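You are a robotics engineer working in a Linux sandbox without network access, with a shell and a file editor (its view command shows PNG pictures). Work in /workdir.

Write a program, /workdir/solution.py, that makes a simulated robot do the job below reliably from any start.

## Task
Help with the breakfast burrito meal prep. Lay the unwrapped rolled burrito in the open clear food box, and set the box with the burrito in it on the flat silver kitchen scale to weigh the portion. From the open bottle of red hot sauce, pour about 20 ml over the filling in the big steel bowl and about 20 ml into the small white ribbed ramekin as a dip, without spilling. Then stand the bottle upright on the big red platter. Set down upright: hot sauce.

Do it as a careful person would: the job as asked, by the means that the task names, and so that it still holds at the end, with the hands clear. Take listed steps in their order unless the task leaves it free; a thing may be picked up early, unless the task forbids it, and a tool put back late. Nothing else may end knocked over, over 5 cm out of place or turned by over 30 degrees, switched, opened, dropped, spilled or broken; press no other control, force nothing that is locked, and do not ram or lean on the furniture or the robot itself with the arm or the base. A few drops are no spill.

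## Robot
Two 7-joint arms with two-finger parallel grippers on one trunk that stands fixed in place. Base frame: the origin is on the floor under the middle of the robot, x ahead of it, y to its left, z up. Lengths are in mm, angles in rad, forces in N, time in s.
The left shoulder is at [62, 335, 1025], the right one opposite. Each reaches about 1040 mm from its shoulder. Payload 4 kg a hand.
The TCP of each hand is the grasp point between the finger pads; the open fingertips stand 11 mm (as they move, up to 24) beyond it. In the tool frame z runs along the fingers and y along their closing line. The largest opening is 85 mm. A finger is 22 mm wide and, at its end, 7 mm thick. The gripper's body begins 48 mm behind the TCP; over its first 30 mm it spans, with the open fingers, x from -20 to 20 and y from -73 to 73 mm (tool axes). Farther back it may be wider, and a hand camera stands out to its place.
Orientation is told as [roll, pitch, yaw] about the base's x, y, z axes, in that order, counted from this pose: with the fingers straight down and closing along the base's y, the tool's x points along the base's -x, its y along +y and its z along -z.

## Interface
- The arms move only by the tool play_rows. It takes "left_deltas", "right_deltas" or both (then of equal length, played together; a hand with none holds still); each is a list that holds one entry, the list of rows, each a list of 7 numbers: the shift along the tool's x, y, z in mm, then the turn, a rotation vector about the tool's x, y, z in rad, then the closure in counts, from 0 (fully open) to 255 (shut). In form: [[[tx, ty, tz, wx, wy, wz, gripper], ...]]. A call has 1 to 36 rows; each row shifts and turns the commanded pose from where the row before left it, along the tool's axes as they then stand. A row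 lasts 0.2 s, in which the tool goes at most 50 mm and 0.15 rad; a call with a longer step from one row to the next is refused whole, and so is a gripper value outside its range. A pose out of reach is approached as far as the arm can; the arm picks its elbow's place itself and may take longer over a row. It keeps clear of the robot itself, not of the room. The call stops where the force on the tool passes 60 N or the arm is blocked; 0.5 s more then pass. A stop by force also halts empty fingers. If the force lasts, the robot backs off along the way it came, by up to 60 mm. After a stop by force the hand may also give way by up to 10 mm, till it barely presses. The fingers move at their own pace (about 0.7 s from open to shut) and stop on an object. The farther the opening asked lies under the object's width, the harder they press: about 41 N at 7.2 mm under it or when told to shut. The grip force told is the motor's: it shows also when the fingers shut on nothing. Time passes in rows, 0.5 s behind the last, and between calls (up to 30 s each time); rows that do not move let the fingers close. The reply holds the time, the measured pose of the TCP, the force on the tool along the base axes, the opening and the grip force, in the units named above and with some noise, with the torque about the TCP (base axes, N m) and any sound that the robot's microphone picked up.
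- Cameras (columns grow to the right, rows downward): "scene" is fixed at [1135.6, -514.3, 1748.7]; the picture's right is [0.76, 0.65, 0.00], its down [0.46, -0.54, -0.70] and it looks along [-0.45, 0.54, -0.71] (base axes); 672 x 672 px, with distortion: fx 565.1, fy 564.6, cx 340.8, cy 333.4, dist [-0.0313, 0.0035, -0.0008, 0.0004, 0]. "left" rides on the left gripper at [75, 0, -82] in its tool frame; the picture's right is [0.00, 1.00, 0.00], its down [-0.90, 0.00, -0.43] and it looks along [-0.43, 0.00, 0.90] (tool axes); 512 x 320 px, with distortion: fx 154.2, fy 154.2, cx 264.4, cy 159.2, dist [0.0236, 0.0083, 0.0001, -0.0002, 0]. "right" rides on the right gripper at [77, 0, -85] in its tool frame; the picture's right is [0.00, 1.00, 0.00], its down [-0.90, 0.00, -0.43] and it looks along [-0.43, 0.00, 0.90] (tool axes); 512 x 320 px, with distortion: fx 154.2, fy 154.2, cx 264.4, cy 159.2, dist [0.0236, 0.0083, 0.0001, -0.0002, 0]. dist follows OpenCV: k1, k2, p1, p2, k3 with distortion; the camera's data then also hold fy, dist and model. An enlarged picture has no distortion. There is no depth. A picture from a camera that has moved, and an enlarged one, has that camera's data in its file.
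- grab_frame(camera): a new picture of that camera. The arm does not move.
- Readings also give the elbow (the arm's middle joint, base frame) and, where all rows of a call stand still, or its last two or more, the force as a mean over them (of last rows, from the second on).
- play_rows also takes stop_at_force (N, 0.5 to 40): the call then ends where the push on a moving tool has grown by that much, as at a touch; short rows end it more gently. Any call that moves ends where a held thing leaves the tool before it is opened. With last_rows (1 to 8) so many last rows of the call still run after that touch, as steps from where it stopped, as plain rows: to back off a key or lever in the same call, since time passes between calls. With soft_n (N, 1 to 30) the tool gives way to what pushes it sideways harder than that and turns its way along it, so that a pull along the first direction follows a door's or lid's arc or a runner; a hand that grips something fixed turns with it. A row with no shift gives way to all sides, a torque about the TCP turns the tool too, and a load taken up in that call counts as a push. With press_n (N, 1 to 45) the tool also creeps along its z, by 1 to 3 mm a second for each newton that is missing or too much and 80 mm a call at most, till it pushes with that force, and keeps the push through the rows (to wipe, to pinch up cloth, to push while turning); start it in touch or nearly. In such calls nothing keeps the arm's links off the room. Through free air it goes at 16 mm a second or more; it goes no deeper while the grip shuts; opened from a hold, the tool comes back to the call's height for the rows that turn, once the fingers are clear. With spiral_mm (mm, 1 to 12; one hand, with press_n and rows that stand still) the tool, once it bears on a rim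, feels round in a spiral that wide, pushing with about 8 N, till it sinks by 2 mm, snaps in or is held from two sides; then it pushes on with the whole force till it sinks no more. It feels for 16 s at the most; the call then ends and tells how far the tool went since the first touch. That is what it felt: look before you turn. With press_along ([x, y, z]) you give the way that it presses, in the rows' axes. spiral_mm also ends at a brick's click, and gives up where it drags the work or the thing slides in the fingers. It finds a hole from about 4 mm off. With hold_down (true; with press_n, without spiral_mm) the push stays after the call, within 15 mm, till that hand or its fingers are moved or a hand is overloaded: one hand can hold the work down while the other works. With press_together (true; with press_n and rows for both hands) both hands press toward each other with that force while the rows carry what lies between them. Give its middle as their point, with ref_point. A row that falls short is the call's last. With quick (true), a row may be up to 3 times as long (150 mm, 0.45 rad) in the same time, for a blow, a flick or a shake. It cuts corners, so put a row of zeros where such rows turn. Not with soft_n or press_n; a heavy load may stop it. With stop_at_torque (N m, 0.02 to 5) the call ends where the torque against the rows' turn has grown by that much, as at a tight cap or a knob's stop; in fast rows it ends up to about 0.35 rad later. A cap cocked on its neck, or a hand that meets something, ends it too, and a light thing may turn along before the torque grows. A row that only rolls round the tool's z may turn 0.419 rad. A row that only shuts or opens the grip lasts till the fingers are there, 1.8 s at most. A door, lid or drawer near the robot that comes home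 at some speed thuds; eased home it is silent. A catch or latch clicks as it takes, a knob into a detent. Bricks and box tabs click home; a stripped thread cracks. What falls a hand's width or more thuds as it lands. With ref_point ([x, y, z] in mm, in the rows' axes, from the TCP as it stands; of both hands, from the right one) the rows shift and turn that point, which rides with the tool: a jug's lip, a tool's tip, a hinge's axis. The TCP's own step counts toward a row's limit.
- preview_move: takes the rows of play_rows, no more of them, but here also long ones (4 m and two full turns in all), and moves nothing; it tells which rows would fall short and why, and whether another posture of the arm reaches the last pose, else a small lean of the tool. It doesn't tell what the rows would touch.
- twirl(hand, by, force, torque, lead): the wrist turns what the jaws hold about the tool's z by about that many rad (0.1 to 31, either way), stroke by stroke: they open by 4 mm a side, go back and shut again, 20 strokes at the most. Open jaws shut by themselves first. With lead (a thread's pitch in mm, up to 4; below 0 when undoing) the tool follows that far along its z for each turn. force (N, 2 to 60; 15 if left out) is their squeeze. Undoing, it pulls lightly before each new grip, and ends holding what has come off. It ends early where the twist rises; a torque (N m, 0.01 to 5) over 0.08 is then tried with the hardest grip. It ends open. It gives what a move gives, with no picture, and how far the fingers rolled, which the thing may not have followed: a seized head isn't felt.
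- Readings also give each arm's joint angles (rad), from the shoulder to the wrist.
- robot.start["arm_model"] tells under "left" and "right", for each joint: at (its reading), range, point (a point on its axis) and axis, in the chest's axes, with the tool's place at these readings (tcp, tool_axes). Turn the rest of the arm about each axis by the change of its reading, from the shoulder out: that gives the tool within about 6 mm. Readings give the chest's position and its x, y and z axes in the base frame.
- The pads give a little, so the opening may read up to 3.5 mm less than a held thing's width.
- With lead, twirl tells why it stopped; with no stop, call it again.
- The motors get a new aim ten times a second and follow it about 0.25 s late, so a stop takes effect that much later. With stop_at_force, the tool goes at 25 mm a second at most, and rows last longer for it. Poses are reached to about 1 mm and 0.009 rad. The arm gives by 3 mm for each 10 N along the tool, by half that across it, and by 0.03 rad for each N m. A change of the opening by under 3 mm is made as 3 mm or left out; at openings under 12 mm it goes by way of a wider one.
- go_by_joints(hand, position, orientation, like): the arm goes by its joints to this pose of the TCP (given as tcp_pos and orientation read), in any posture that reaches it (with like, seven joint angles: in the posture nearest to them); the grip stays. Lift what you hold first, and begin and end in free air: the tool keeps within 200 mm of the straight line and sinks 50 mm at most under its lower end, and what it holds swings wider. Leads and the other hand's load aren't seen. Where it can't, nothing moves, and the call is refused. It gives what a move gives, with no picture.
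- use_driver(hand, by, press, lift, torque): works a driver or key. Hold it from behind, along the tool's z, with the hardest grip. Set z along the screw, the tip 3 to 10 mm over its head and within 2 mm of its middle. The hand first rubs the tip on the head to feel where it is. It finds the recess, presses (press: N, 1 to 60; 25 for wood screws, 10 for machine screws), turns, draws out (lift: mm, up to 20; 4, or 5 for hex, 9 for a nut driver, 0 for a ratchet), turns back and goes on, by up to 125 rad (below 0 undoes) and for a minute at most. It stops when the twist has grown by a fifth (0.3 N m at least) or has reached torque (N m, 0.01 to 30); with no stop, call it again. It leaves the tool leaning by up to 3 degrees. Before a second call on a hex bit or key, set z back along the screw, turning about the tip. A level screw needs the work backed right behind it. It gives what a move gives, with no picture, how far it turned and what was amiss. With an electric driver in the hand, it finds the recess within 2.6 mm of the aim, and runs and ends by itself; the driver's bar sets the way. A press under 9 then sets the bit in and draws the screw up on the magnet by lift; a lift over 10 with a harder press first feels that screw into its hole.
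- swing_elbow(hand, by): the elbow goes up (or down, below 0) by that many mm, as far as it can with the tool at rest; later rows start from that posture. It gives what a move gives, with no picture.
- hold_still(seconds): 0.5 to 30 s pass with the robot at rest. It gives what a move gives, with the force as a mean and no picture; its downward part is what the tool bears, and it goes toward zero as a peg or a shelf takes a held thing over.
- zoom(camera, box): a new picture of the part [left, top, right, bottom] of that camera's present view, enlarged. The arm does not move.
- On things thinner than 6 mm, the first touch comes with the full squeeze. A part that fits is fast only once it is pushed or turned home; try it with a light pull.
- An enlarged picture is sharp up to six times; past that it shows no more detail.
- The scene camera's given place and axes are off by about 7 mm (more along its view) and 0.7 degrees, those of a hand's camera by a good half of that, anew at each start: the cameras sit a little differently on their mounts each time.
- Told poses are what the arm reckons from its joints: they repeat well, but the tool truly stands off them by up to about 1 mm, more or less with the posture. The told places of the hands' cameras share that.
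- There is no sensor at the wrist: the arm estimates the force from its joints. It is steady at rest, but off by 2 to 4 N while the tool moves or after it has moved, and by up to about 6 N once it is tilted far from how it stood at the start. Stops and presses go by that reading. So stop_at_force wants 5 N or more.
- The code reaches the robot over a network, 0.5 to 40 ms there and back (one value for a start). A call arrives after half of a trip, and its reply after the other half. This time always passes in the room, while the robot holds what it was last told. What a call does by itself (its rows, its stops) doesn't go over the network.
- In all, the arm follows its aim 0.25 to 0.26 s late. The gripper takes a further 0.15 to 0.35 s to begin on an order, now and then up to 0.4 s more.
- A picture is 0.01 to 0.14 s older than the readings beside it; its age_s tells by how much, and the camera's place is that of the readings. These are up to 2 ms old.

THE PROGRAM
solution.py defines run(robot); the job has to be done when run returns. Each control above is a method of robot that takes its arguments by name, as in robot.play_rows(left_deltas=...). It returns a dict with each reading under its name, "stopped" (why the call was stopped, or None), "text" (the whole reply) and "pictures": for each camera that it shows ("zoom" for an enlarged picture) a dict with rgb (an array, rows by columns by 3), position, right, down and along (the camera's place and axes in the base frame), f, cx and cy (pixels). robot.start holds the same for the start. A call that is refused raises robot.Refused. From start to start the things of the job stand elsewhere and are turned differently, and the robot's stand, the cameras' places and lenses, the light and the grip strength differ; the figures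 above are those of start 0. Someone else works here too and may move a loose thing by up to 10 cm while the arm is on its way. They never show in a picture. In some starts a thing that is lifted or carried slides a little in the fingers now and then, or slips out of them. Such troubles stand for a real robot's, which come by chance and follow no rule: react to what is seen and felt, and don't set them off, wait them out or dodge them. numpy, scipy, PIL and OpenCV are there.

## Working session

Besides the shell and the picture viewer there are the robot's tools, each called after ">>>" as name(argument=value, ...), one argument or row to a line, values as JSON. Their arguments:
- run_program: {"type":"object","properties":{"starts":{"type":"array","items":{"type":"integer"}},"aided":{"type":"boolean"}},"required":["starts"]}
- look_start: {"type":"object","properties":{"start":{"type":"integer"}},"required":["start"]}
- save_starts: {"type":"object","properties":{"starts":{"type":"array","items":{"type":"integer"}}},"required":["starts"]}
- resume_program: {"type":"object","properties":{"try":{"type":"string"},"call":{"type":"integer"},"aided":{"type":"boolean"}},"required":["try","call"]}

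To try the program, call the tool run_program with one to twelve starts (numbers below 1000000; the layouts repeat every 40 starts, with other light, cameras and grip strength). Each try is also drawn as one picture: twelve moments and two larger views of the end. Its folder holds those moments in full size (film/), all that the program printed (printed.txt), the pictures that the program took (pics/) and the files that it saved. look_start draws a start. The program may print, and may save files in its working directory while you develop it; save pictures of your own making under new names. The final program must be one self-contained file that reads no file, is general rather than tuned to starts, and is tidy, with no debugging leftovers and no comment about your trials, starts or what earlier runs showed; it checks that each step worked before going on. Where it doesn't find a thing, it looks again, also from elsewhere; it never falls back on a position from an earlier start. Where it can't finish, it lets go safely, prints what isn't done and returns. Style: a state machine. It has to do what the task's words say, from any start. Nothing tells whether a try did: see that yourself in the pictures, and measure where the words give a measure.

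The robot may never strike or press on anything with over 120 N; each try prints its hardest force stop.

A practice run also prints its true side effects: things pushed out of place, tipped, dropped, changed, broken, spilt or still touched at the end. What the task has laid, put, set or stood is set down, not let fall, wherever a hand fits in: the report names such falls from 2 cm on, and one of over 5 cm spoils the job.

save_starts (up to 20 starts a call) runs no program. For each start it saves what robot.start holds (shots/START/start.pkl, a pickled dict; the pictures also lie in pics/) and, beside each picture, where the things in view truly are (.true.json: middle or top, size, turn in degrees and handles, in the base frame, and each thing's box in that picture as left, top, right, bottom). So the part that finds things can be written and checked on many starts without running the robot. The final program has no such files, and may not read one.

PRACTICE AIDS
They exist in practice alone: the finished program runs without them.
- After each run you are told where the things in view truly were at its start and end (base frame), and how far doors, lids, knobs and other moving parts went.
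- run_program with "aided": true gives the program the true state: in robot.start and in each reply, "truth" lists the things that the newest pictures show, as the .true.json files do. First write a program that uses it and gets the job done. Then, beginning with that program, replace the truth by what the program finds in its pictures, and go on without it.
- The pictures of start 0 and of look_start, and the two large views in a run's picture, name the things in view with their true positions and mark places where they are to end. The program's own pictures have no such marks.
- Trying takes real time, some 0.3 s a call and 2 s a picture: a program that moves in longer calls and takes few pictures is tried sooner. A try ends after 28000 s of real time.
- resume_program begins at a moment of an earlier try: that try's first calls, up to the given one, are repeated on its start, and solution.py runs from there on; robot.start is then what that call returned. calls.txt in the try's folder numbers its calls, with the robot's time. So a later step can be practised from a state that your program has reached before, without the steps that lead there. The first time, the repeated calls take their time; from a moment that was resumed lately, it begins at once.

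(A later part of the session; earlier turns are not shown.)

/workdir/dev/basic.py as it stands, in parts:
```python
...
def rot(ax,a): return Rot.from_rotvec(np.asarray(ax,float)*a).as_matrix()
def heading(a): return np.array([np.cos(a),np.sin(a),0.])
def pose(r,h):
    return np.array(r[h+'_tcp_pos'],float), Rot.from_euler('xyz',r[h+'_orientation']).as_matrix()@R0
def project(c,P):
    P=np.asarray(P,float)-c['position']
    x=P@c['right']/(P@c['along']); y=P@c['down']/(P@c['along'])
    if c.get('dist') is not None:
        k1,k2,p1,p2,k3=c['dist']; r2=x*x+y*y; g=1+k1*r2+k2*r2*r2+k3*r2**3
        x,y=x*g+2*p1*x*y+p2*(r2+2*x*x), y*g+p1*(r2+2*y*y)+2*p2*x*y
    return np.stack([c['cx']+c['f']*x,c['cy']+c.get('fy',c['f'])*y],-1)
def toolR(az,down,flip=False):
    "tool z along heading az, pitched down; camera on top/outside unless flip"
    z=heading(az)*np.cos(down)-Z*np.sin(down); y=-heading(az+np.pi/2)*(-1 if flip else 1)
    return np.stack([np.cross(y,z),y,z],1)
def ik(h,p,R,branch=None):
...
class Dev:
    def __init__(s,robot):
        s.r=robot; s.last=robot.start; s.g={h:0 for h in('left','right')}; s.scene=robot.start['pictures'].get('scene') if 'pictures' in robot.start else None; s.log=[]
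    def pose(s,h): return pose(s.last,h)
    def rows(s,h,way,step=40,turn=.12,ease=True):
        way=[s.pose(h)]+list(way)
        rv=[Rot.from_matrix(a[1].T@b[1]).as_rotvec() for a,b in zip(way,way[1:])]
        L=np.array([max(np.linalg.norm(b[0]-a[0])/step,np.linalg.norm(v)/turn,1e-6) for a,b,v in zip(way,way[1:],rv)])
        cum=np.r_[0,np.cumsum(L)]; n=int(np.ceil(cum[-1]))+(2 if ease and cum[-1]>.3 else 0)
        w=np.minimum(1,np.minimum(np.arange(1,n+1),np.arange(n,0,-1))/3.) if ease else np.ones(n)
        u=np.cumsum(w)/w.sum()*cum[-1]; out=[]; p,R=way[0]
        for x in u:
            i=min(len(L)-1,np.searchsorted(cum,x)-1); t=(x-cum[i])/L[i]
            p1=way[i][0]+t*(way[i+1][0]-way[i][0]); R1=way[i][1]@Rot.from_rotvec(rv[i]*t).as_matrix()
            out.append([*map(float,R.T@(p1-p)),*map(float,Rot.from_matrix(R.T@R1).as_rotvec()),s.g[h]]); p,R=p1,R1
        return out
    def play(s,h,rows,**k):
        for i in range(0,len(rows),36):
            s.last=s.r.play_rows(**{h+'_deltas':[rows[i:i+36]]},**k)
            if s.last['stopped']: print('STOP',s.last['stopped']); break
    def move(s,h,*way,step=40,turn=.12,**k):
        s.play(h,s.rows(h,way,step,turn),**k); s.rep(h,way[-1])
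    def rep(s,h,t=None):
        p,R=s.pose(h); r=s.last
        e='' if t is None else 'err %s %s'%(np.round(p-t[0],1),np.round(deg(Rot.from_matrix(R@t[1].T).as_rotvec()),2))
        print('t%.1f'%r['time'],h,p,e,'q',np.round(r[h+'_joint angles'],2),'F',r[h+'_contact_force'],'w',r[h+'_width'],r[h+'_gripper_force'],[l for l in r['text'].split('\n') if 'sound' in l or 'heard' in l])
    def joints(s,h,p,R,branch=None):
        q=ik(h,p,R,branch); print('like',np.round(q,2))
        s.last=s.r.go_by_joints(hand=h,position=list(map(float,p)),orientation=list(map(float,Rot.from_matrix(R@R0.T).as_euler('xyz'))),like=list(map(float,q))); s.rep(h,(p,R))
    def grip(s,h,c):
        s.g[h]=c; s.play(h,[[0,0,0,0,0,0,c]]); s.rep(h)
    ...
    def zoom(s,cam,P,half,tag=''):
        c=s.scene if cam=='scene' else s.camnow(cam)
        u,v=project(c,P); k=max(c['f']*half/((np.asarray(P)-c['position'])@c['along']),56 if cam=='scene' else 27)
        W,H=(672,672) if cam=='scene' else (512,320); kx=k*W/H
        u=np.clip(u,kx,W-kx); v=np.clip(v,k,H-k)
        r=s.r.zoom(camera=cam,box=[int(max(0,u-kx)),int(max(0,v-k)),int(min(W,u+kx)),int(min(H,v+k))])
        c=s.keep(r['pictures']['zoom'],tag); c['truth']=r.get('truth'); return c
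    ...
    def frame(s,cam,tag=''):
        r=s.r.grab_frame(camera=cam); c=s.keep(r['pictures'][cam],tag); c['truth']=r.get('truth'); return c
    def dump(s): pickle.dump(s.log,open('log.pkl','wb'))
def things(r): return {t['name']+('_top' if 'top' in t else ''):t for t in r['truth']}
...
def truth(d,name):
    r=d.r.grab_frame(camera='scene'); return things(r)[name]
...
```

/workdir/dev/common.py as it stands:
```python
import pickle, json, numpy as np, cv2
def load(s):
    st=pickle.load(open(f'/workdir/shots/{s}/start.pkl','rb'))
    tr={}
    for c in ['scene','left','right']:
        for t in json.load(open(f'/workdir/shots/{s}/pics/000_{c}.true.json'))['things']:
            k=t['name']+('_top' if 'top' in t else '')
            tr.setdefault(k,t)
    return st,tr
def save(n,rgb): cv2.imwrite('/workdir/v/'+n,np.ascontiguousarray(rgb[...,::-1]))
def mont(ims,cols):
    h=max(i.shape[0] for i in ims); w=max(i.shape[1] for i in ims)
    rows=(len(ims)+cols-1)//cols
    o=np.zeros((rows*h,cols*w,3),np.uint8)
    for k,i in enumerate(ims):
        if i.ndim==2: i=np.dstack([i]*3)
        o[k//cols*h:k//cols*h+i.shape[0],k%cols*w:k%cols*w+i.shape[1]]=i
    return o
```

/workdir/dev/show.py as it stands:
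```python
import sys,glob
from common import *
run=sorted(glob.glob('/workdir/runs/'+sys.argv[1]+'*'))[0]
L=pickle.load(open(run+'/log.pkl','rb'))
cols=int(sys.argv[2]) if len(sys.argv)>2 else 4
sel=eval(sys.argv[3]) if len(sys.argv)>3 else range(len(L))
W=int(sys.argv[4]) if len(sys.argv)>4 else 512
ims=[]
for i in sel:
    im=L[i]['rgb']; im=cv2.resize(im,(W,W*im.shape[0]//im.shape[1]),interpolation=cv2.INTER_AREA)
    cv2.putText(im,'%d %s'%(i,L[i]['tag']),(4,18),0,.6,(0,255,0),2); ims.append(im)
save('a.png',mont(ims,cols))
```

View /workdir/v/b.png

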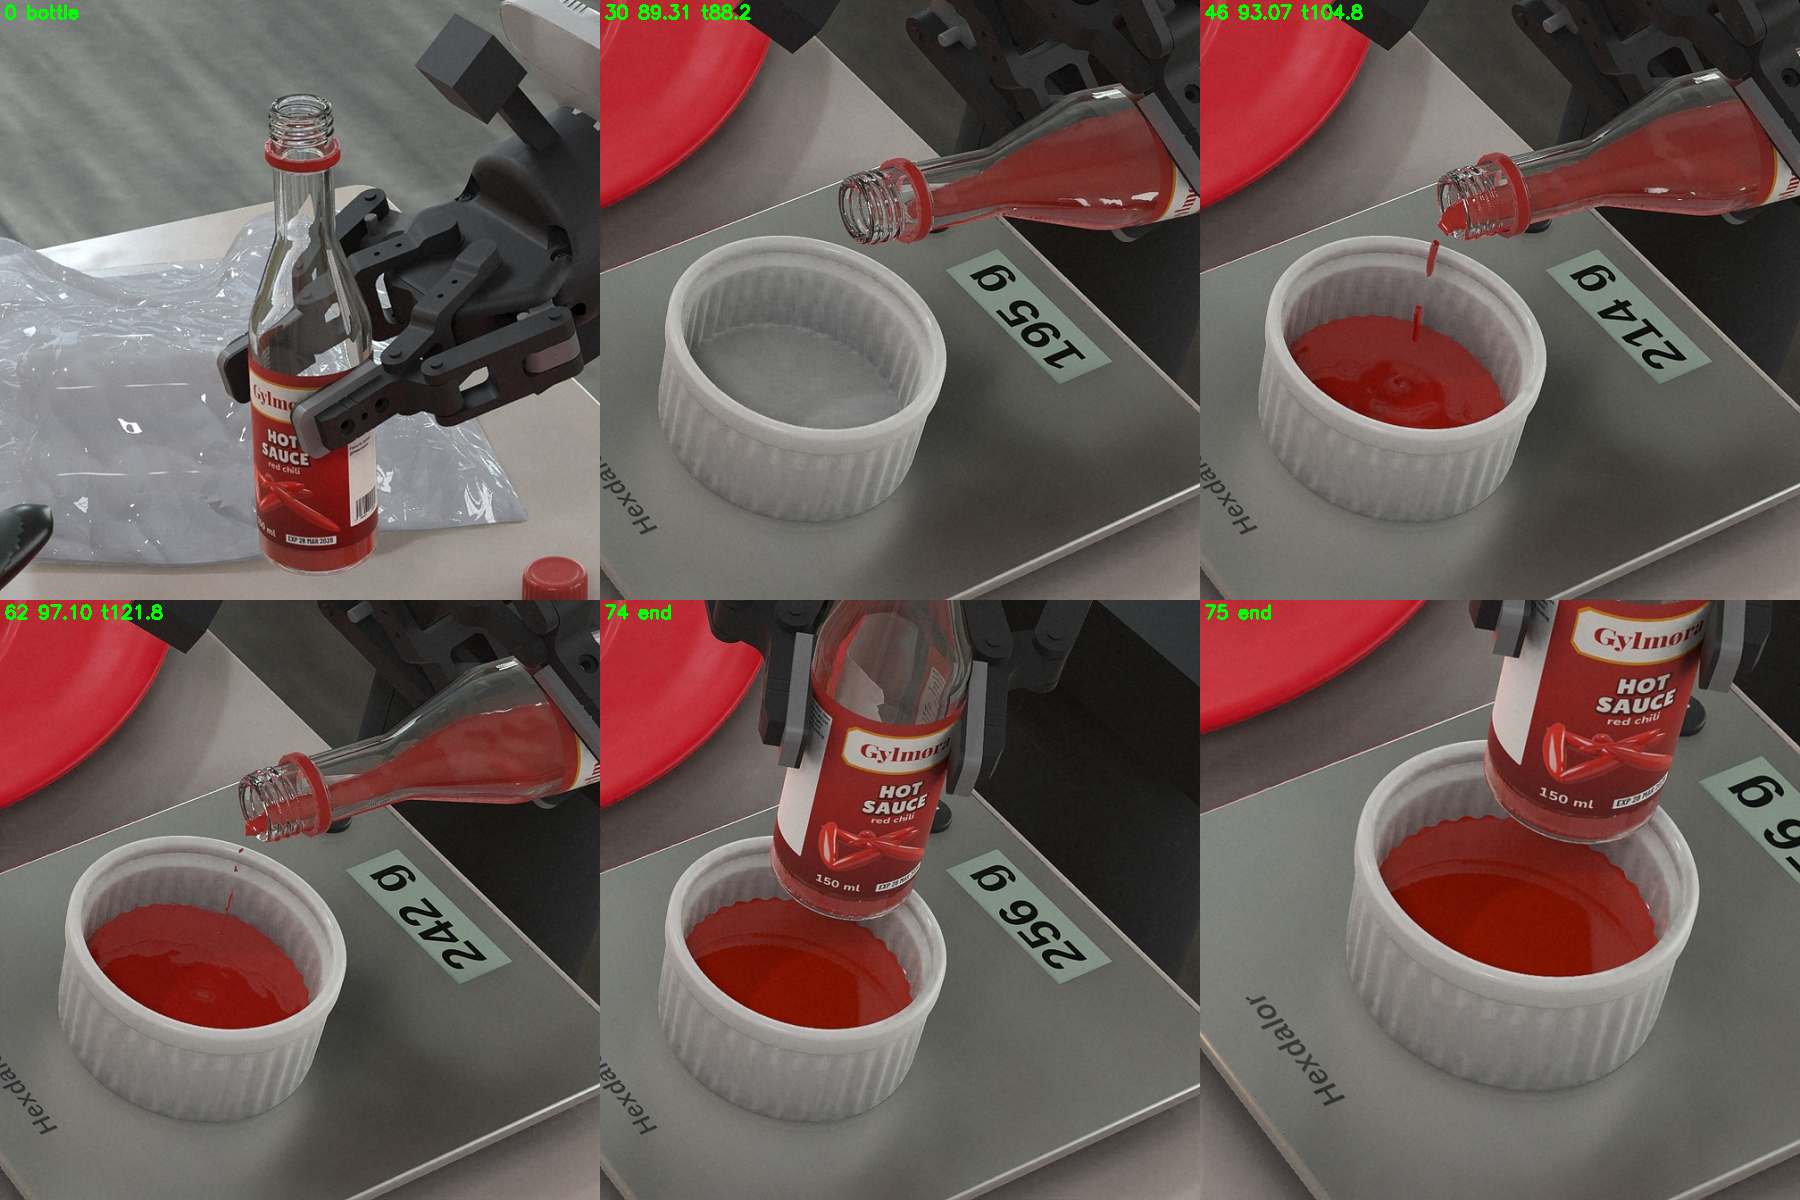

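View /workdir/v/a.png

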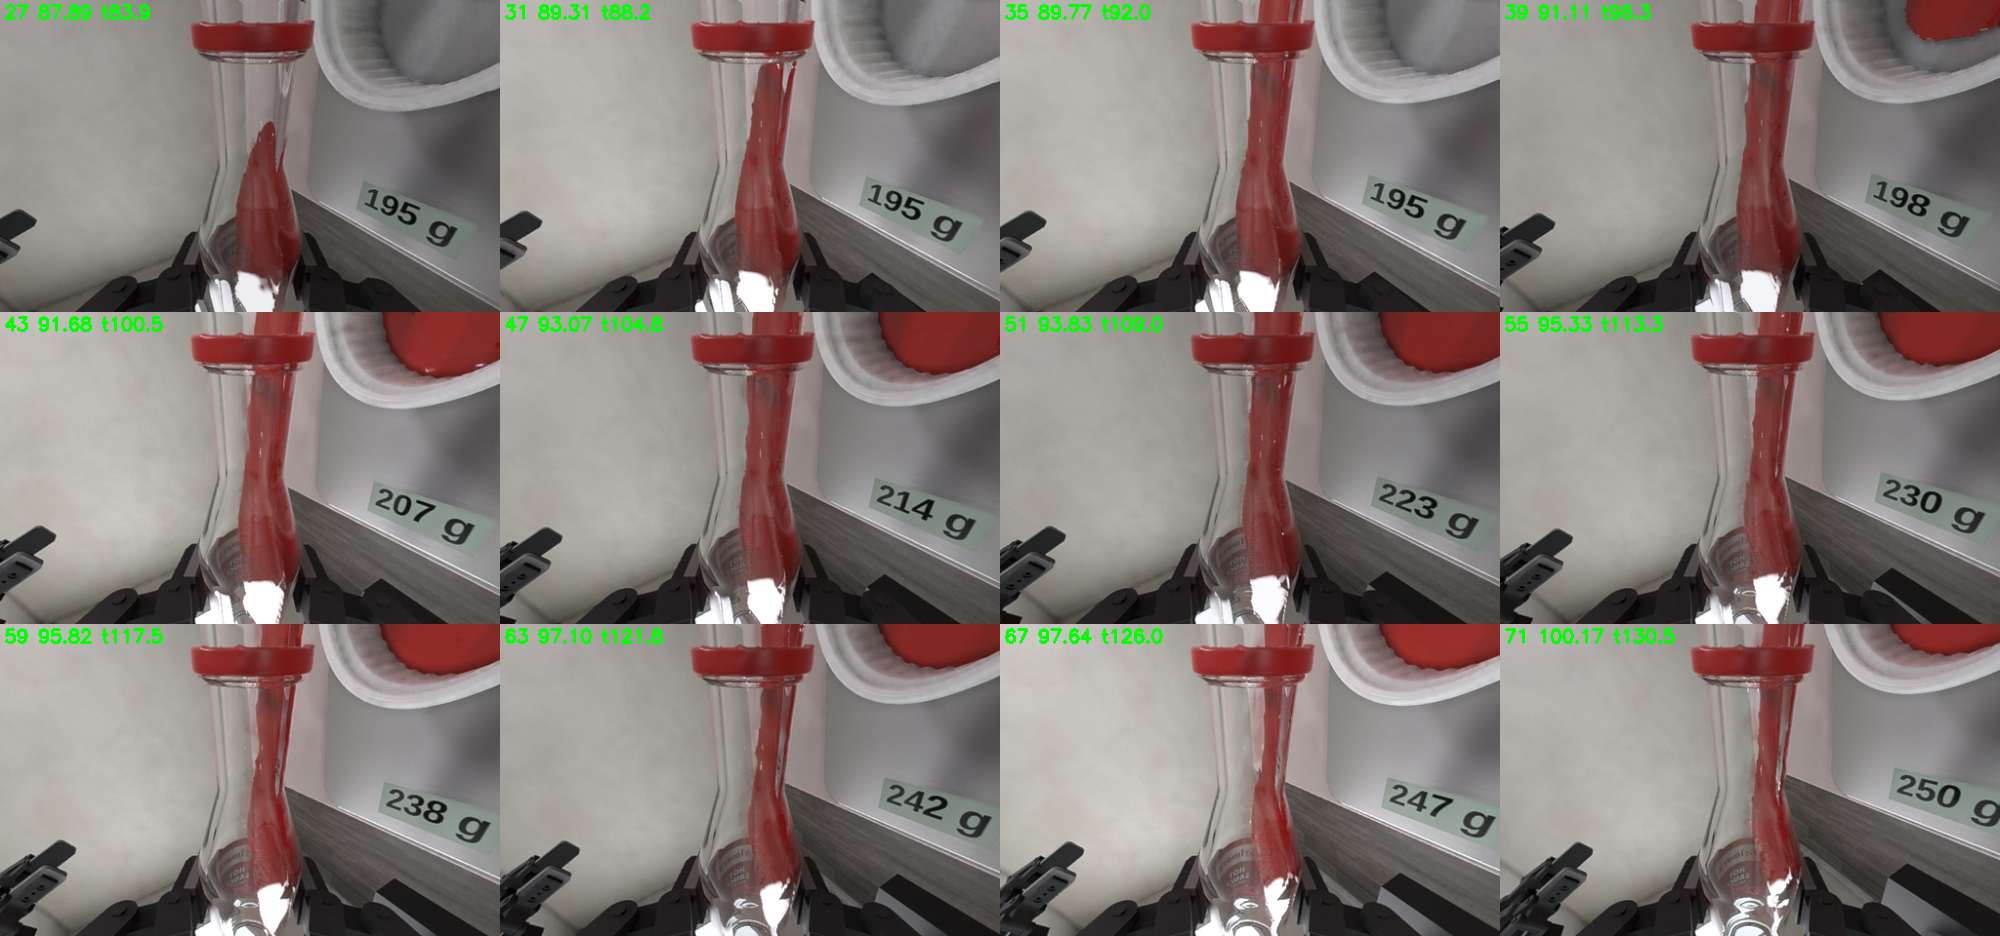

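```bash
cd /workdir/dev; cat > disp.py <<'E'
import sys,glob
from common import *
from basic import project
run=sorted(glob.glob('/workdir/runs/'+sys.argv[1]+'*'))[0]
L=pickle.load(open(run+'/log.pkl','rb'))
cx,cy=float(sys.argv[2]),float(sys.argv[3]); i0=int(sys.argv[4])
ims=[]
for i,c in enumerate(L):
    if c['rgb'].shape[0]!=672 or i<i0: continue
    u,v=np.meshgrid(np.linspace(-40,40,160),np.linspace(-20,20,80))
    P=np.stack([cx-v,cy-u,928+0*u],-1); uv=project(c,P).astype(np.float32)
    im=cv2.remap(c['rgb'],uv[...,0],uv[...,1],1); im=np.vstack([im,np.zeros((20,160,3),np.uint8)])
    cv2.putText(im,c['tag'],(2,95),0,.5,(255,255,255),1); ims.append(im)
save('a.png',mont(ims,int(sys.argv[5]) if len(sys.argv)>5 else 9))
E
python3 disp.py 007 494 365 30
```

```text
(no output)
```

View /workdir/v/a.png

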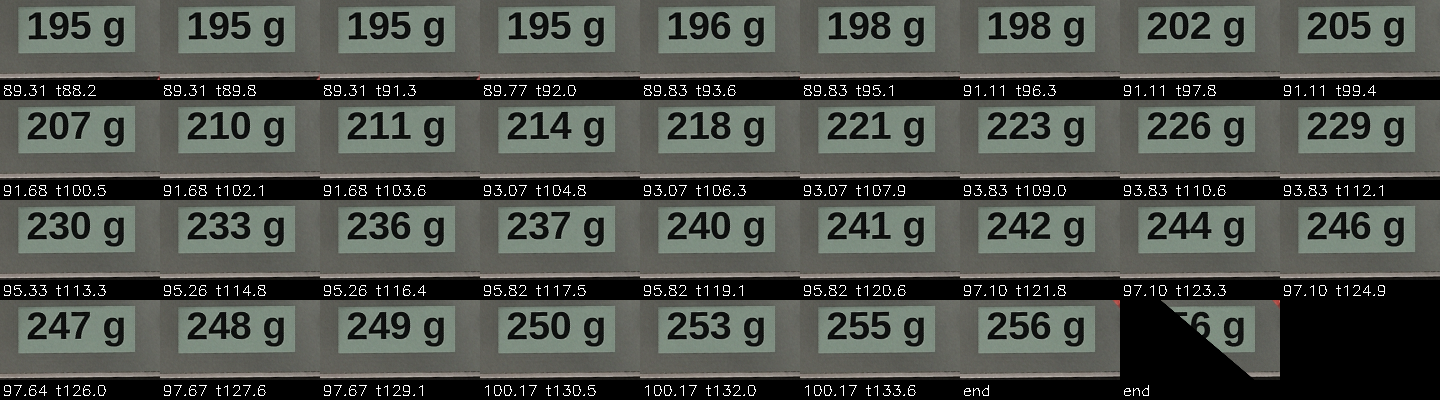

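```bash
cd /workdir; cat dev/basic.py > solution.py; cat >> solution.py <<'E'
def run(robot):
    d=Dev(robot); T=things(robot.start); h='left'
    def tr():
        t=things(d.last); 
        print('   TRUTH',{k:(t[k]['centre'],t[k].get('yaw'),t[k].get('tilt')) for k in ('food box','rolled burrito') if k in t})
    box=T['food box']; c=np.array(box['centre']); yaw=rad(box['yaw'])+np.pi   # -46 deg
    R=toolR(yaw,rad(50))
    g=c+heading(yaw+np.pi/2)*-41; g[2]=965
    d.joints(h,g-R[:,2]*140+Z*30,R); d.zoom(h,c,110,'look'); d.frame(h,'look'); tr()
    for k in (30,60,90,120,150,180,210,130): d.grip(h,k)
    box=truth(d,'food box'); c=np.array(box['centre']); yaw=rad(box['yaw'])+np.pi; R=toolR(yaw,rad(50)); g=c+heading(yaw+np.pi/2)*-41; g[2]=965
    d.move(h,(g-R[:,2]*60,R)); d.frame(h,'near'); d.move(h,(g,R),step=15); d.grip(h,255); d.frame(h,'pinch'); d.zoom('scene',c,110,'pinch')
    d.move(h,(g+Z*50,R),step=10); d.zoom('scene',c+Z*50,110,'lift'); d.frame(h,'lift');tr()
    pl=np.array([664,1,914.])+heading(rad(217))*30
    off=R.T@(c-g); R2=toolR(rad(-53),rad(50)); t=pl+Z*30-R2@off
    d.move(h,(t+Z*60,R2)); d.move(h,(t+Z*1,R2),step=10); d.grip(h,130); d.move(h,(t-R2[:,2]*70,R2)); d.zoom('scene',pl,150,'staged'); tr()
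    b=truth(d,'rolled burrito'); bc=np.array(b['centre']); R=toolR(rad(-53),rad(70)); g=bc+Z*17
    d.g[h]=40
    d.move(h,(g-R[:,2]*130,R)); d.frame(h,'burrito'); d.zoom(h,bc,80,'burrito'); d.move(h,(g,R),step=20); d.zoom('scene',bc,90,'around')
    for k in (90,100,110,120,130):
        d.grip(h,k)
        if d.last[h+'_gripper_force']>3: break
    d.frame(h,'grip'); d.move(h,(g+Z*70,R),step=10); d.zoom('scene',bc+Z*70,90,'lift'); tr()
    b=truth(d,'rolled burrito'); p,Rr=d.pose(h); off=np.array(b['centre'])-p; print(b,off)
    box=truth(d,'food box'); c=np.array(box['centre']); print(box)
    t=c-off; t[2]=914+19-off[2]
    d.move(h,(t+Z*75,R)); d.frame(h,'over'); d.zoom(h,c+Z*30,100,'over')
    for z in (25,15,8,0):
        d.move(h,(t+Z*z,R),step=8,stop_at_force=7); d.zoom('scene',c,90,'z%d'%z); tr()
        if d.last['stopped']: break
    d.grip(h,d.g[h]-22); d.zoom('scene',c,90,'open'); p,_=d.pose(h); d.move(h,(p-R[:,2]*110,R),step=15); d.frame(h,'in'); tr()
    box=truth(d,'food box'); c=np.array(box['centre']); yaw=rad(box['yaw'])+np.pi
    R=toolR(yaw,rad(88)); g=c+heading(yaw+np.pi/2)*41; g[2]=973; d.g[h]=170
    d.move(h,(g+Z*60,R)); d.move(h,(g,R),step=15); d.grip(h,255); d.move(h,(g+Z*50,R),step=10); d.zoom('scene',c+Z*50,110,'lift'); d.frame(h,'lift'); tr()
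    off=R.T@(c-g); R2=toolR(0,rad(88)); t=np.array([648,310,958.])-R2@off
    d.move(h,(t+Z*36,R2)); d.zoom('scene',t,130,'carry'); tr(); d.move(h,(t,R2),step=8); d.grip(h,170); d.move(h,(t+Z*120,R2)); d.zoom('scene',t,150,'end'); d.frame(h,'end'); tr()
    d.dump()
E
```

```text
(no output)
```

>>> run_program(
  starts=[4],
  aided=true,
)

```text
start 4: the program ran to its end; ended at 69 s after 71 calls; force stops 1, the hardest at 66 N; side effects: food box tipped; platter was pushed out of place; food box doesn't lie flat; picture: runs/008_start4/film.png
truly, at the start (base frame, mm): rolled burrito middle [766.0, 72.0, 932.0]; food box top [870.0, 358.0, 914.0], turned 134.0 degrees; food box middle [870.0, 358.0, 940.0], turned 134.0 degrees; kitchen scale pan top [648.0, 310.0, 928.0], turned -90.0 degrees; hot sauce bottle middle [681.0, -251.0, 1001.0], turned -140.0 degrees; steel mixing bowl middle [1004.0, -157.0, 963.0], turned 180.0 degrees; ramekin middle [934.0, 77.0, 933.0], turned 108.0 degrees; red platter top [664.0, -19.0, 914.0], turned 180.0 degrees; kitchen scale tare button middle [544.0, 255.0, 929.0], slid to -0.0 (shut 0.0, open 2.0); lid middle [600.0, -280.0, 919.0], turned 180.0 degrees; red platter middle [664.0, 1.0, 922.0], turned 180.0 degrees; kitchen scale middle [630.0, 310.0, 919.0], turned -90.0 degrees
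truly, at the end (base frame, mm): rolled burrito middle [621.0, 154.0, 946.0]; food box top [626.0, 136.0, 949.0], turned -178.0 degrees; food box middle [625.0, 161.0, 959.0], turned -178.0 degrees; kitchen scale pan top [648.0, 310.0, 928.0], turned -90.0 degrees; hot sauce bottle middle [681.0, -251.0, 1001.0], turned -140.0 degrees; steel mixing bowl middle [1004.0, -157.0, 963.0], turned 180.0 degrees; ramekin middle [934.0, 77.0, 933.0], turned 108.0 degrees; red platter top [621.0, 15.0, 914.0], turned 170.0 degrees; kitchen scale middle [630.0, 310.0, 919.0], turned -90.0 degrees; kitchen scale tare button middle [544.0, 255.0, 929.0], slid to -0.0 (shut 0.0, open 2.0); red platter middle [624.0, 34.0, 922.0], turned 170.0 degrees
truly, parts that move: kitchen scale tare button slides from 0 (shut) to 2 (open) mm: -0 at the start, -0 to -0 on the way, -0 at the end
box': ([637.0, -17.0, 944.0], 126.0, 0), 'rolled burrito': ([638.0, -17.0, 941.0], None, None)}
t50.8 left [638.2 -17.3 960.5] err [ 0.4 -0.5  5.5] [ 0.07 -0.28  0.01] q [ 0.55  0.71  0.16  1.16 -0.31  0.98  0.61] F [0.1, -0.4, 4.9] w 41.6 1.9 []
   TRUTH {'food box': ([637.0, -17.0, 944.0], 126.0, 0), 'rolled burrito': ([638.0, -18.0, 939.0], None, None)}
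t52.4 left [638.1 -17.6 961.3]  q [ 0.55  0.72  0.16  1.15 -0.31  0.99  0.61] F [1.2, -2.5, 1.7] w 47.2 0.1 []
t55.0 left [ 615.3   13.  1058.6] err [-0.2  0.6 -6.1] [-0.    0.2   0.02] q [ 0.52  0.58  0.16  1.08 -0.28  1.19  0.59] F [1.6, -2.2, -4.3] w 47.5 0.0 []
   TRUTH {'food box': ([615.0, 14.0, 1042.0], 126.0, 0), 'rolled burrito': ([616.0, 12.0, 1033.0], None, None)}
t56.6 left [ 648.7   38.2 1032.9] err [ 0.5  0.1 -0.1] [-0.46 -0.05  0.1 ] q [ 0.49  0.93  0.21  0.42 -0.2   1.76  0.53] F [0.9, -2.0, 0.1] w 28.1 0.0 []
t58.4 left [647.9  38.3 974.6] err [-0.3  0.2  1.6] [ 0.32 -0.05 -0.34] q [ 0.51  0.91  0.2   0.66 -0.17  1.55  0.56] F [1.6, -1.7, 2.1] w 28.4 0.4 []
t59.5 left [646.1  36.6 977.4]  q [ 0.51  0.91  0.2   0.65 -0.18  1.57  0.56] F [-3.5, -1.4, 4.9] w 12.9 44.5 []
t61.5 left [ 649.7   40.  1017.9] err [ 1.5  1.9 -5.1] [ 0.42 -0.19  0.01] q [ 0.5   0.93  0.2   0.48 -0.17  1.7   0.54] F [0.1, -1.3, -2.6] w 7.6 45.0 []
   TRUTH {'food box': ([613.0, 21.0, 971.0], 126.0, 1), 'rolled burrito': ([618.0, 30.0, 960.0], None, None)}
STOP stopped in row 9 (left hand): the held thing left the tool; the commanded pose is now the measured one
t64.1 left [647.7 288.  952.2] err [ -0.3 -63.   27.2] [ -0.33  -0.49 -10.13] q [ 0.25  0.72  0.37  1.14 -0.26  1.28  0.28] F [-0.2, 0.5, 0.2] w 0.0 32.8 []
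   TRUTH {'food box': ([625.0, 161.0, 959.0], -178.0, 67), 'rolled burrito': ([621.0, 155.0, 946.0], None, None)}
STOP stopped in row 10 (left hand): the force on the tool passed its limit at 66 N (the readings are from after the stop); the commanded pose is now the measured one
t66.6 left [652.1 299.5 952.4] err [  4.1 -51.5  63.4] [-2.25 -1.51 -5.3 ] q [ 0.21  0.71  0.36  1.15 -0.3   1.26  0.24] F [-0.8, 0.9, 4.5] w 0.0 33.1 []
t67.7 left [652.2 298.  952.5]  q [ 0.21  0.71  0.36  1.15 -0.3   1.26  0.24] F [-0.2, -2.4, 3.1] w 28.1 0.2 []
t69.1 left [ 648.5  352.7 1007.5] err [ 0.5  1.7 -1.5] [-0.   -0.06 -0.32] q [ 0.14  0.7   0.4   1.01 -0.26  1.44  0.2 ] F [0.6, -1.9, -0.7] w 28.1 0.1 []
   TRUTH {'food box': ([625.0, 161.0, 959.0], -178.0, 67), 'rolled burrito': ([621.0, 154.0, 946.0], None, None)}
```

```bash
cd /workdir/dev; head -44 ../runs/008_start4/printed.txt | sed 's/q \[[^]]*\]//; s/err \[[^]]*\] \[[^]]*\]//' | cut -c1-330; python3 show.py 008 4 "[4,5,7,10,12,15,17,18]" 480; cp ../v/a.png ../v/b.png;  python3 show.py 008 4 "[0,2,3,8,9,11,13,14]" 500
```

```text
like [-0.34  0.8   0.    0.7  -0.64  1.36  1.2 ]
t4.9 left [ 777.7  394.  1102.7]   F [1.3, -2.6, 0.7] w 85.1 0.1 []
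   TRUTH {'food box': ([870.0, 358.0, 940.0], 134.0, 0), 'rolled burrito': ([766.0, 72.0, 932.0], None, None)}
t6.3 left [ 777.7  394.  1102.3]   F [1.6, -2.7, 0.8] w 75.2 0.0 []
t7.5 left [ 777.7  394.  1102.4]   F [1.6, -2.6, 0.9] w 65.3 0.0 []
t8.6 left [ 777.7  394.  1102.3]   F [1.6, -2.7, 0.8] w 55.1 0.0 []
t9.8 left [ 777.7  394.  1102.4]   F [1.6, -2.7, 0.8] w 45.2 0.1 []
t10.9 left [ 777.7  394.  1102.4]   F [1.6, -2.7, 0.9] w 35.3 0.0 []
t12.0 left [ 777.7  394.  1102.4]   F [1.5, -2.7, 0.8] w 25.1 0.1 []
t13.2 left [ 777.7  394.  1102.3]   F [1.6, -2.7, 0.8] w 15.2 0.0 []
t14.3 left [ 777.7  394.  1102.3]   F [1.5, -2.8, 0.9] w 41.2 0.1 []
t15.9 left [ 813.8  357.2 1010.9]   F [-0.3, -1.8, 0.4] w 41.2 0.1 []
t17.6 left [840.2 329.2 964.7]   F [-1.9, -0.9, 0.3] w 41.2 0.1 []
t19.0 left [841.6 330.6 969.9]   F [-1.0, -0.7, 3.1] w 7.3 45.2 []
t21.0 left [ 839.9  328.7 1010. ]   F [1.5, -2.1, -1.8] w 7.3 44.1 []
   TRUTH {'food box': ([867.0, 355.0, 981.0], 134.0, 7), 'rolled burrito': ([766.0, 72.0, 932.0], None, None)}
t24.2 left [ 607.1  -41.  1029.9]   F [0.4, -1.0, -1.6] w 6.9 44.1 []
t26.4 left [607.4 -42.1 969.6]   F [1.1, -1.8, -0.7] w 6.9 44.4 []
t27.7 left [607.5 -42.1 970.9]   F [1.4, -1.1, -0.4] w 41.9 0.1 []
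t29.2 left [ 580.5   -5.6 1022. ]   F [0.5, -2.2, 0.2] w 41.9 0.0 []
   TRUTH {'food box': ([637.0, -17.0, 944.0], 126.0, 0), 'rolled burrito': ([766.0, 72.0, 932.0], None, None)}
t31.6 left [ 739.2  107.3 1071.2]   F [-0.4, -0.9, -1.0] w 71.9 0.1 []
t34.0 left [765.7  71.1 948.4]   F [0.7, -1.7, 0.7] w 71.9 0.0 []
t35.2 left [766.   71.1 948.8]   F [0.3, -1.3, -0.6] w 54.8 0.1 []
t36.4 left [766.   71.1 948.9]   F [0.3, -1.2, -0.5] w 52.1 0.2 []
t37.7 left [766.   71.1 948.9]   F [0.4, -1.2, -0.5] w 48.8 0.0 []
t38.9 left [766.   71.1 949. ]   F [0.3, -1.2, -0.1] w 45.2 1.1 []
t40.0 left [765.6  71.2 949.5]   F [-0.1, -1.3, 0.7] w 41.6 2.5 []
t42.4 left [ 766.8   72.2 1018. ]   F [-0.3, -0.9, -2.6] w 41.6 2.3 []
   TRUTH {'food box': ([637.0, -17.0, 944.0], 126.0, 0), 'rolled burrito': ([766.0, 72.0, 996.0], None, None)}
{'name': 'rolled burrito', 'centre': [766.0, 72.0, 996.0], 'corners': [[783.0, 17.0, 1003.0], [809.0, 48.0, 1007.0], [753.0, 125.0, 987.0], [720.0, 100.0, 994.0]], 'top_z': 1020.0} [ -0.8  -0.2 -22. ]
{'name': 'food box', 'centre': [637.0, -17.0, 944.0], 'size': [162.0, 90.0, 61.0], 'yaw': 126.0, 'tilt': 0, 'foot_top_z': [914.0, 975.0]}
t44.3 left [ 637.5  -15.9 1029.6]   F [0.3, 1.1, -1.6] w 41.6 1.4 []
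t47.1 left [638.2 -17.8 980.6]   F [0.3, -2.0, 0.7] w 41.6 1.4 []
   TRUTH {'food box': ([637.0, -17.0, 944.0], 126.0, 0), 'rolled burrito': ([638.0, -18.0, 959.0], None, None)}
t48.5 left [637.4 -16.1 969.4]   F [2.5, -1.7, 0.3] w 41.6 1.7 []
   TRUTH {'food box': ([637.0, -17.0, 944.0], 126.0, 0), 'rolled burrito': ([637.0, -16.0, 948.0], None, None)}
t49.7 left [638.3 -17.1 962.8]   F [1.1, -1.1, -0.4] w 41.6 1.4 []
   TRUTH {'food box': ([637.0, -17.0, 944.0], 126.0, 0), 'rolled burrito': ([638.0, -17.0, 941.0], None, None)}
t50.8 left [638.2 -17.3 960.5]   F [0.1, -0.4, 4.9] w 41.6 1.9 []
   TRUTH {'food box': ([637.0, -17.0, 944.0], 126.0, 0), 'rolled burrito': ([638.0, -18.0, 939.0], None, None)}
t52.4 left [638.1 -17.6 961.3]   F [1.2, -2.5, 1.7] w 47.2 0.1 []
t55.0 left [ 615.3   13.  1058.6]   F [1.6, -2.2, -4.3] w 47.5 0.0 []
   TRUTH {'food box': ([615.0, 14.0, 1042.0], 126.0, 0), 'rolled burrito': ([616.0, 12.0, 1033.0], None, None)}
```

View /workdir/v/b.png

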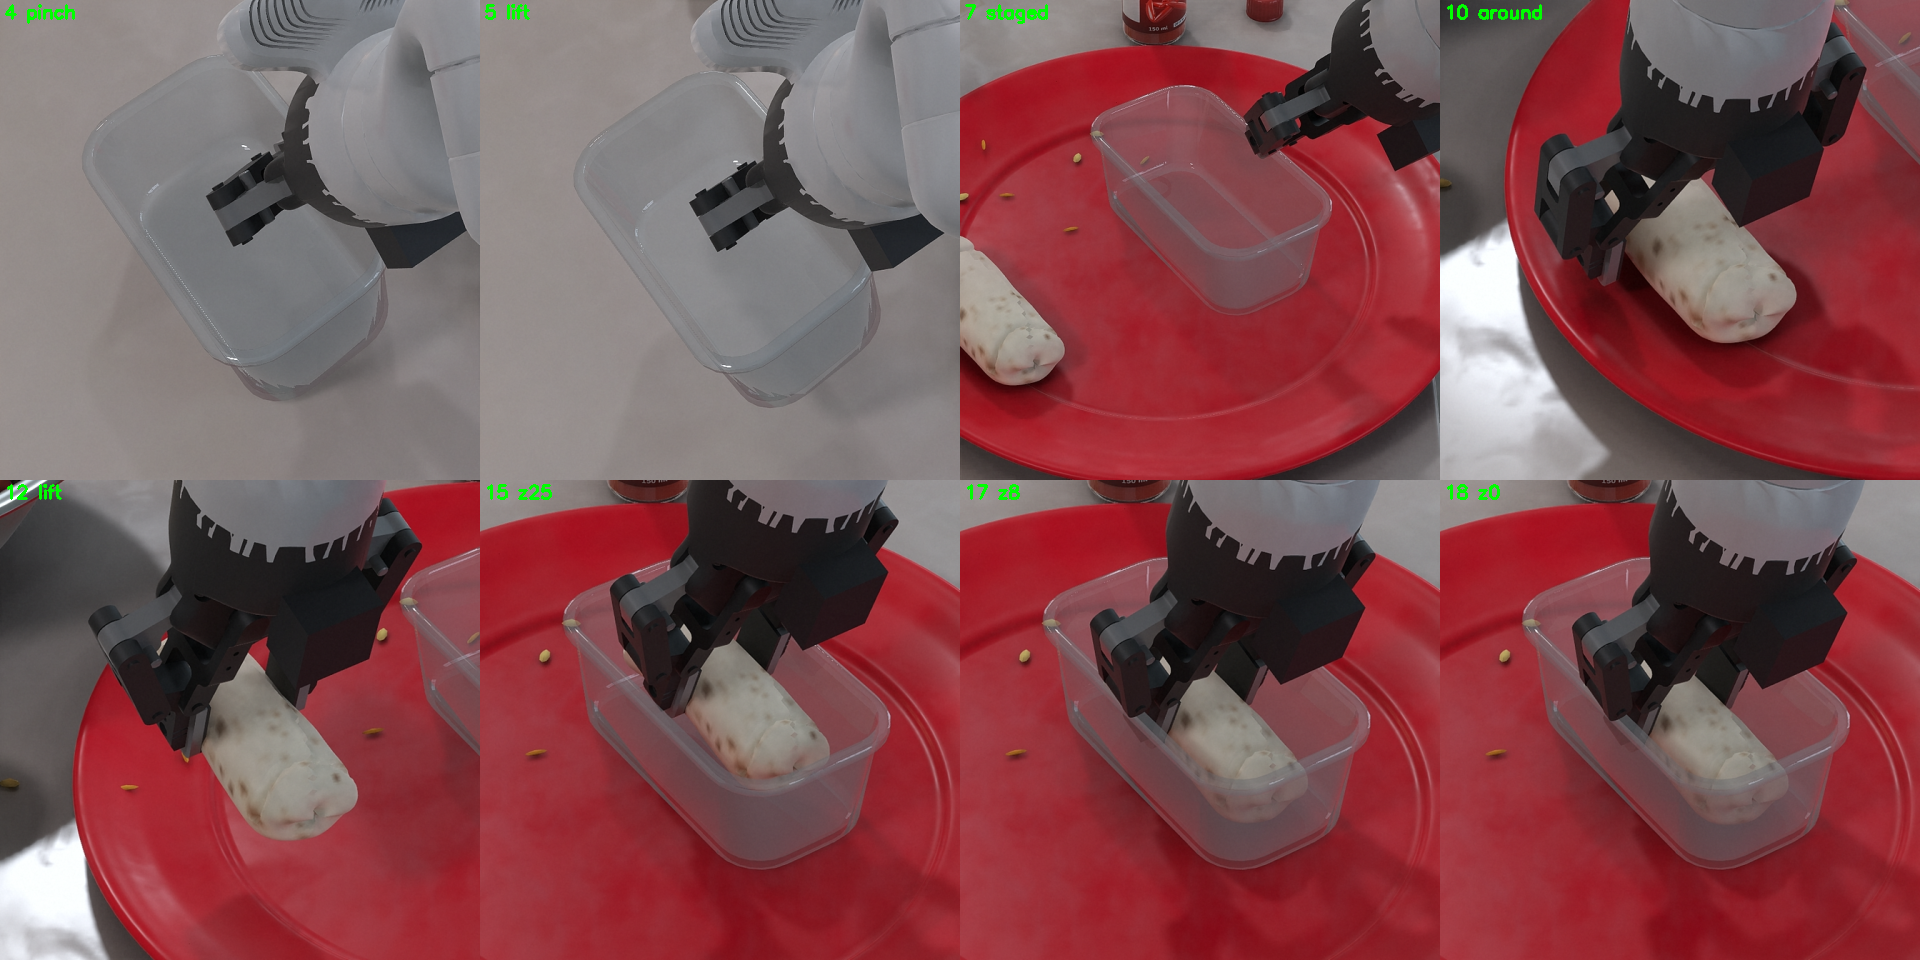

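View /workdir/v/a.png

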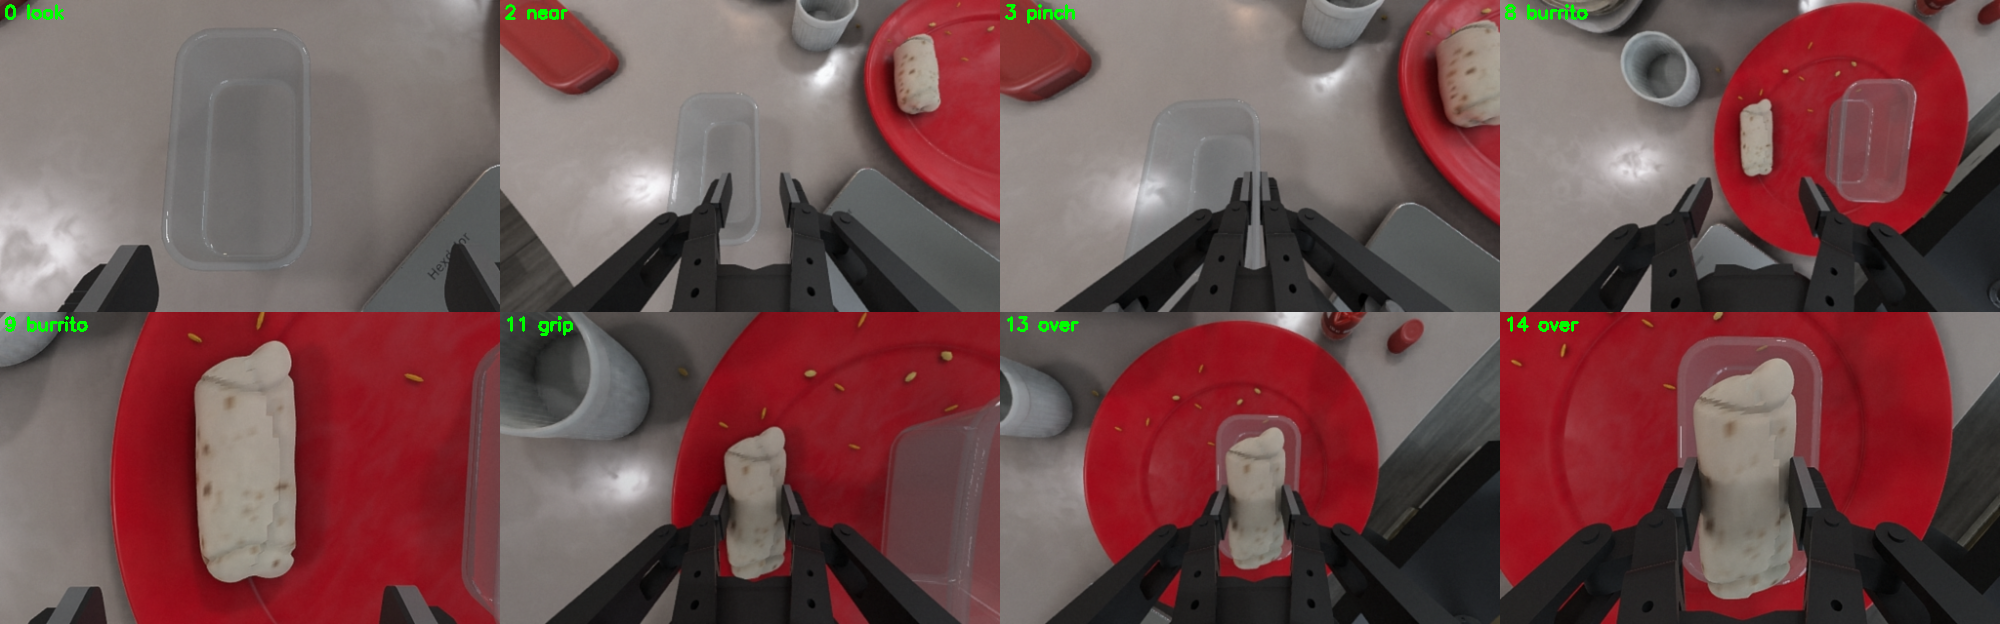

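```bash
cd /workdir; python3 - <<'E'
s=open('dev/basic.py').read()
s=s.replace("        way=[s.pose(h)]+list(way)\n","        way=[s.cmd.get(h) or s.pose(h)]+list(way); s.cmd[h]=way[-1]\n")
s=s.replace("s.log=[]","s.log=[]; s.cmd={}")
s=s.replace("if s.last['stopped']: print('STOP',s.last['stopped']); break","if s.last['stopped']: print('STOP',s.last['stopped']); s.cmd.pop(h,None); break")
s=s.replace("q=ik(h,p,R,branch); print","s.cmd.pop(h,None); q=ik(h,p,R,branch); print")
s=s.replace("print('t%.1f'%r['time'],h,p,e,'q',np.round(r[h+'_joint angles'],2),","print('t%.1f'%r['time'],h[0],p,")
open('dev/basic.py','w').write(s)
E
grep -n "29.2\|27.7" runs/008_start4/calls.txt; cat dev/basic.py > solution.py; cat >> solution.py <<'E'
def cnt(w): return int(round((85.1-w)/85.1*255))
def run(robot):
    d=Dev(robot); h='left'; d.g[h]=130; d.scene=robot.grab_frame(camera='scene')['pictures']['scene']; d.last=robot.hold_still(seconds=.5)
    def tr():
        t=things(d.last); 
        print('   TRUTH',{k:(t[k]['centre'],t[k].get('yaw'),t[k].get('tilt')) for k in ('food box','rolled burrito') if k in t})
    box=truth(d,'food box'); c=np.array(box['centre']); yaw=rad(box['yaw'])+np.pi; c[2]=975
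    for dn in (90,70):
        R=toolR(yaw,rad(dn)); d.g[h]=cnt(35); d.move(h,(c+Z*50,R))
        for z in (12,6,0,-6,-12,-18):
            d.g[h]=cnt(35); d.move(h,(c+Z*z,R),step=10); d.grip(h,cnt(70)); d.grip(h,cnt(35))
        d.move(h,(c+Z*60,R)); tr()
    b=truth(d,'rolled burrito'); bc=np.array(b['centre']); R=toolR(rad(-53),rad(72)); g=bc+Z*15
    d.g[h]=40
    d.move(h,(g-R[:,2]*100,R)); d.move(h,(g,R),step=20)
    for w in (42,38,35):
        d.grip(h,cnt(w))
    d.move(h,(g+Z*70,R),step=10); d.zoom('scene',bc+Z*70,90,'lift'); tr()
    b=truth(d,'rolled burrito'); p,Rr=d.pose(h); off=np.array(b['centre'])-p; print(b,off)
    box=truth(d,'food box'); c=np.array(box['centre']); print(box)
    t=c-off; t[2]=975-14
    d.move(h,(t+Z*70,R)); d.move(h,(t,R),step=8); tr()
    for z,w in ((0,44),(6,47),(12,50),(18,54),(26,58)):
        d.move(h,(t+Z*z,R),step=4); d.grip(h,cnt(w)); tr()
    d.move(h,(t+Z*110,R),step=15); d.frame(h,'in'); tr(); d.zoom('scene',c,90,'in')
    box=truth(d,'food box'); c=np.array(box['centre']); yaw=rad(box['yaw'])+np.pi
    lean=lambda a,dn: rot(heading(a),rad(-7))@toolR(a,rad(dn))
    R=lean(yaw,80); print(R); g=c+heading(yaw+np.pi/2)*41; g[2]=977; d.g[h]=170
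    d.move(h,(g-R[:,2]*60,R)); d.frame(h,'pre'); d.move(h,(g,R),step=15); d.grip(h,255); tr(); d.move(h,(g+Z*50,R),step=10); d.zoom('scene',c+Z*50,110,'lift'); d.frame(h,'lift'); tr()
    off=R.T@(c-g); R2=lean(0,80); t=np.array([648,310,958.])-R2@off
    d.move(h,(t+Z*36,R2)); d.zoom('scene',t,130,'carry'); tr(); d.move(h,(t,R2),step=8); tr(); d.grip(h,170); d.move(h,(t-R2[:,2]*120,R2)); d.zoom('scene',t,150,'end'); d.frame(h,'end'); tr()
    d.dump()
E
```

```text
24:24 27.7 s play_rows
25:25 29.2 s play_rows
26:26 29.2 s zoom
27:27 29.2 s grab_frame
```

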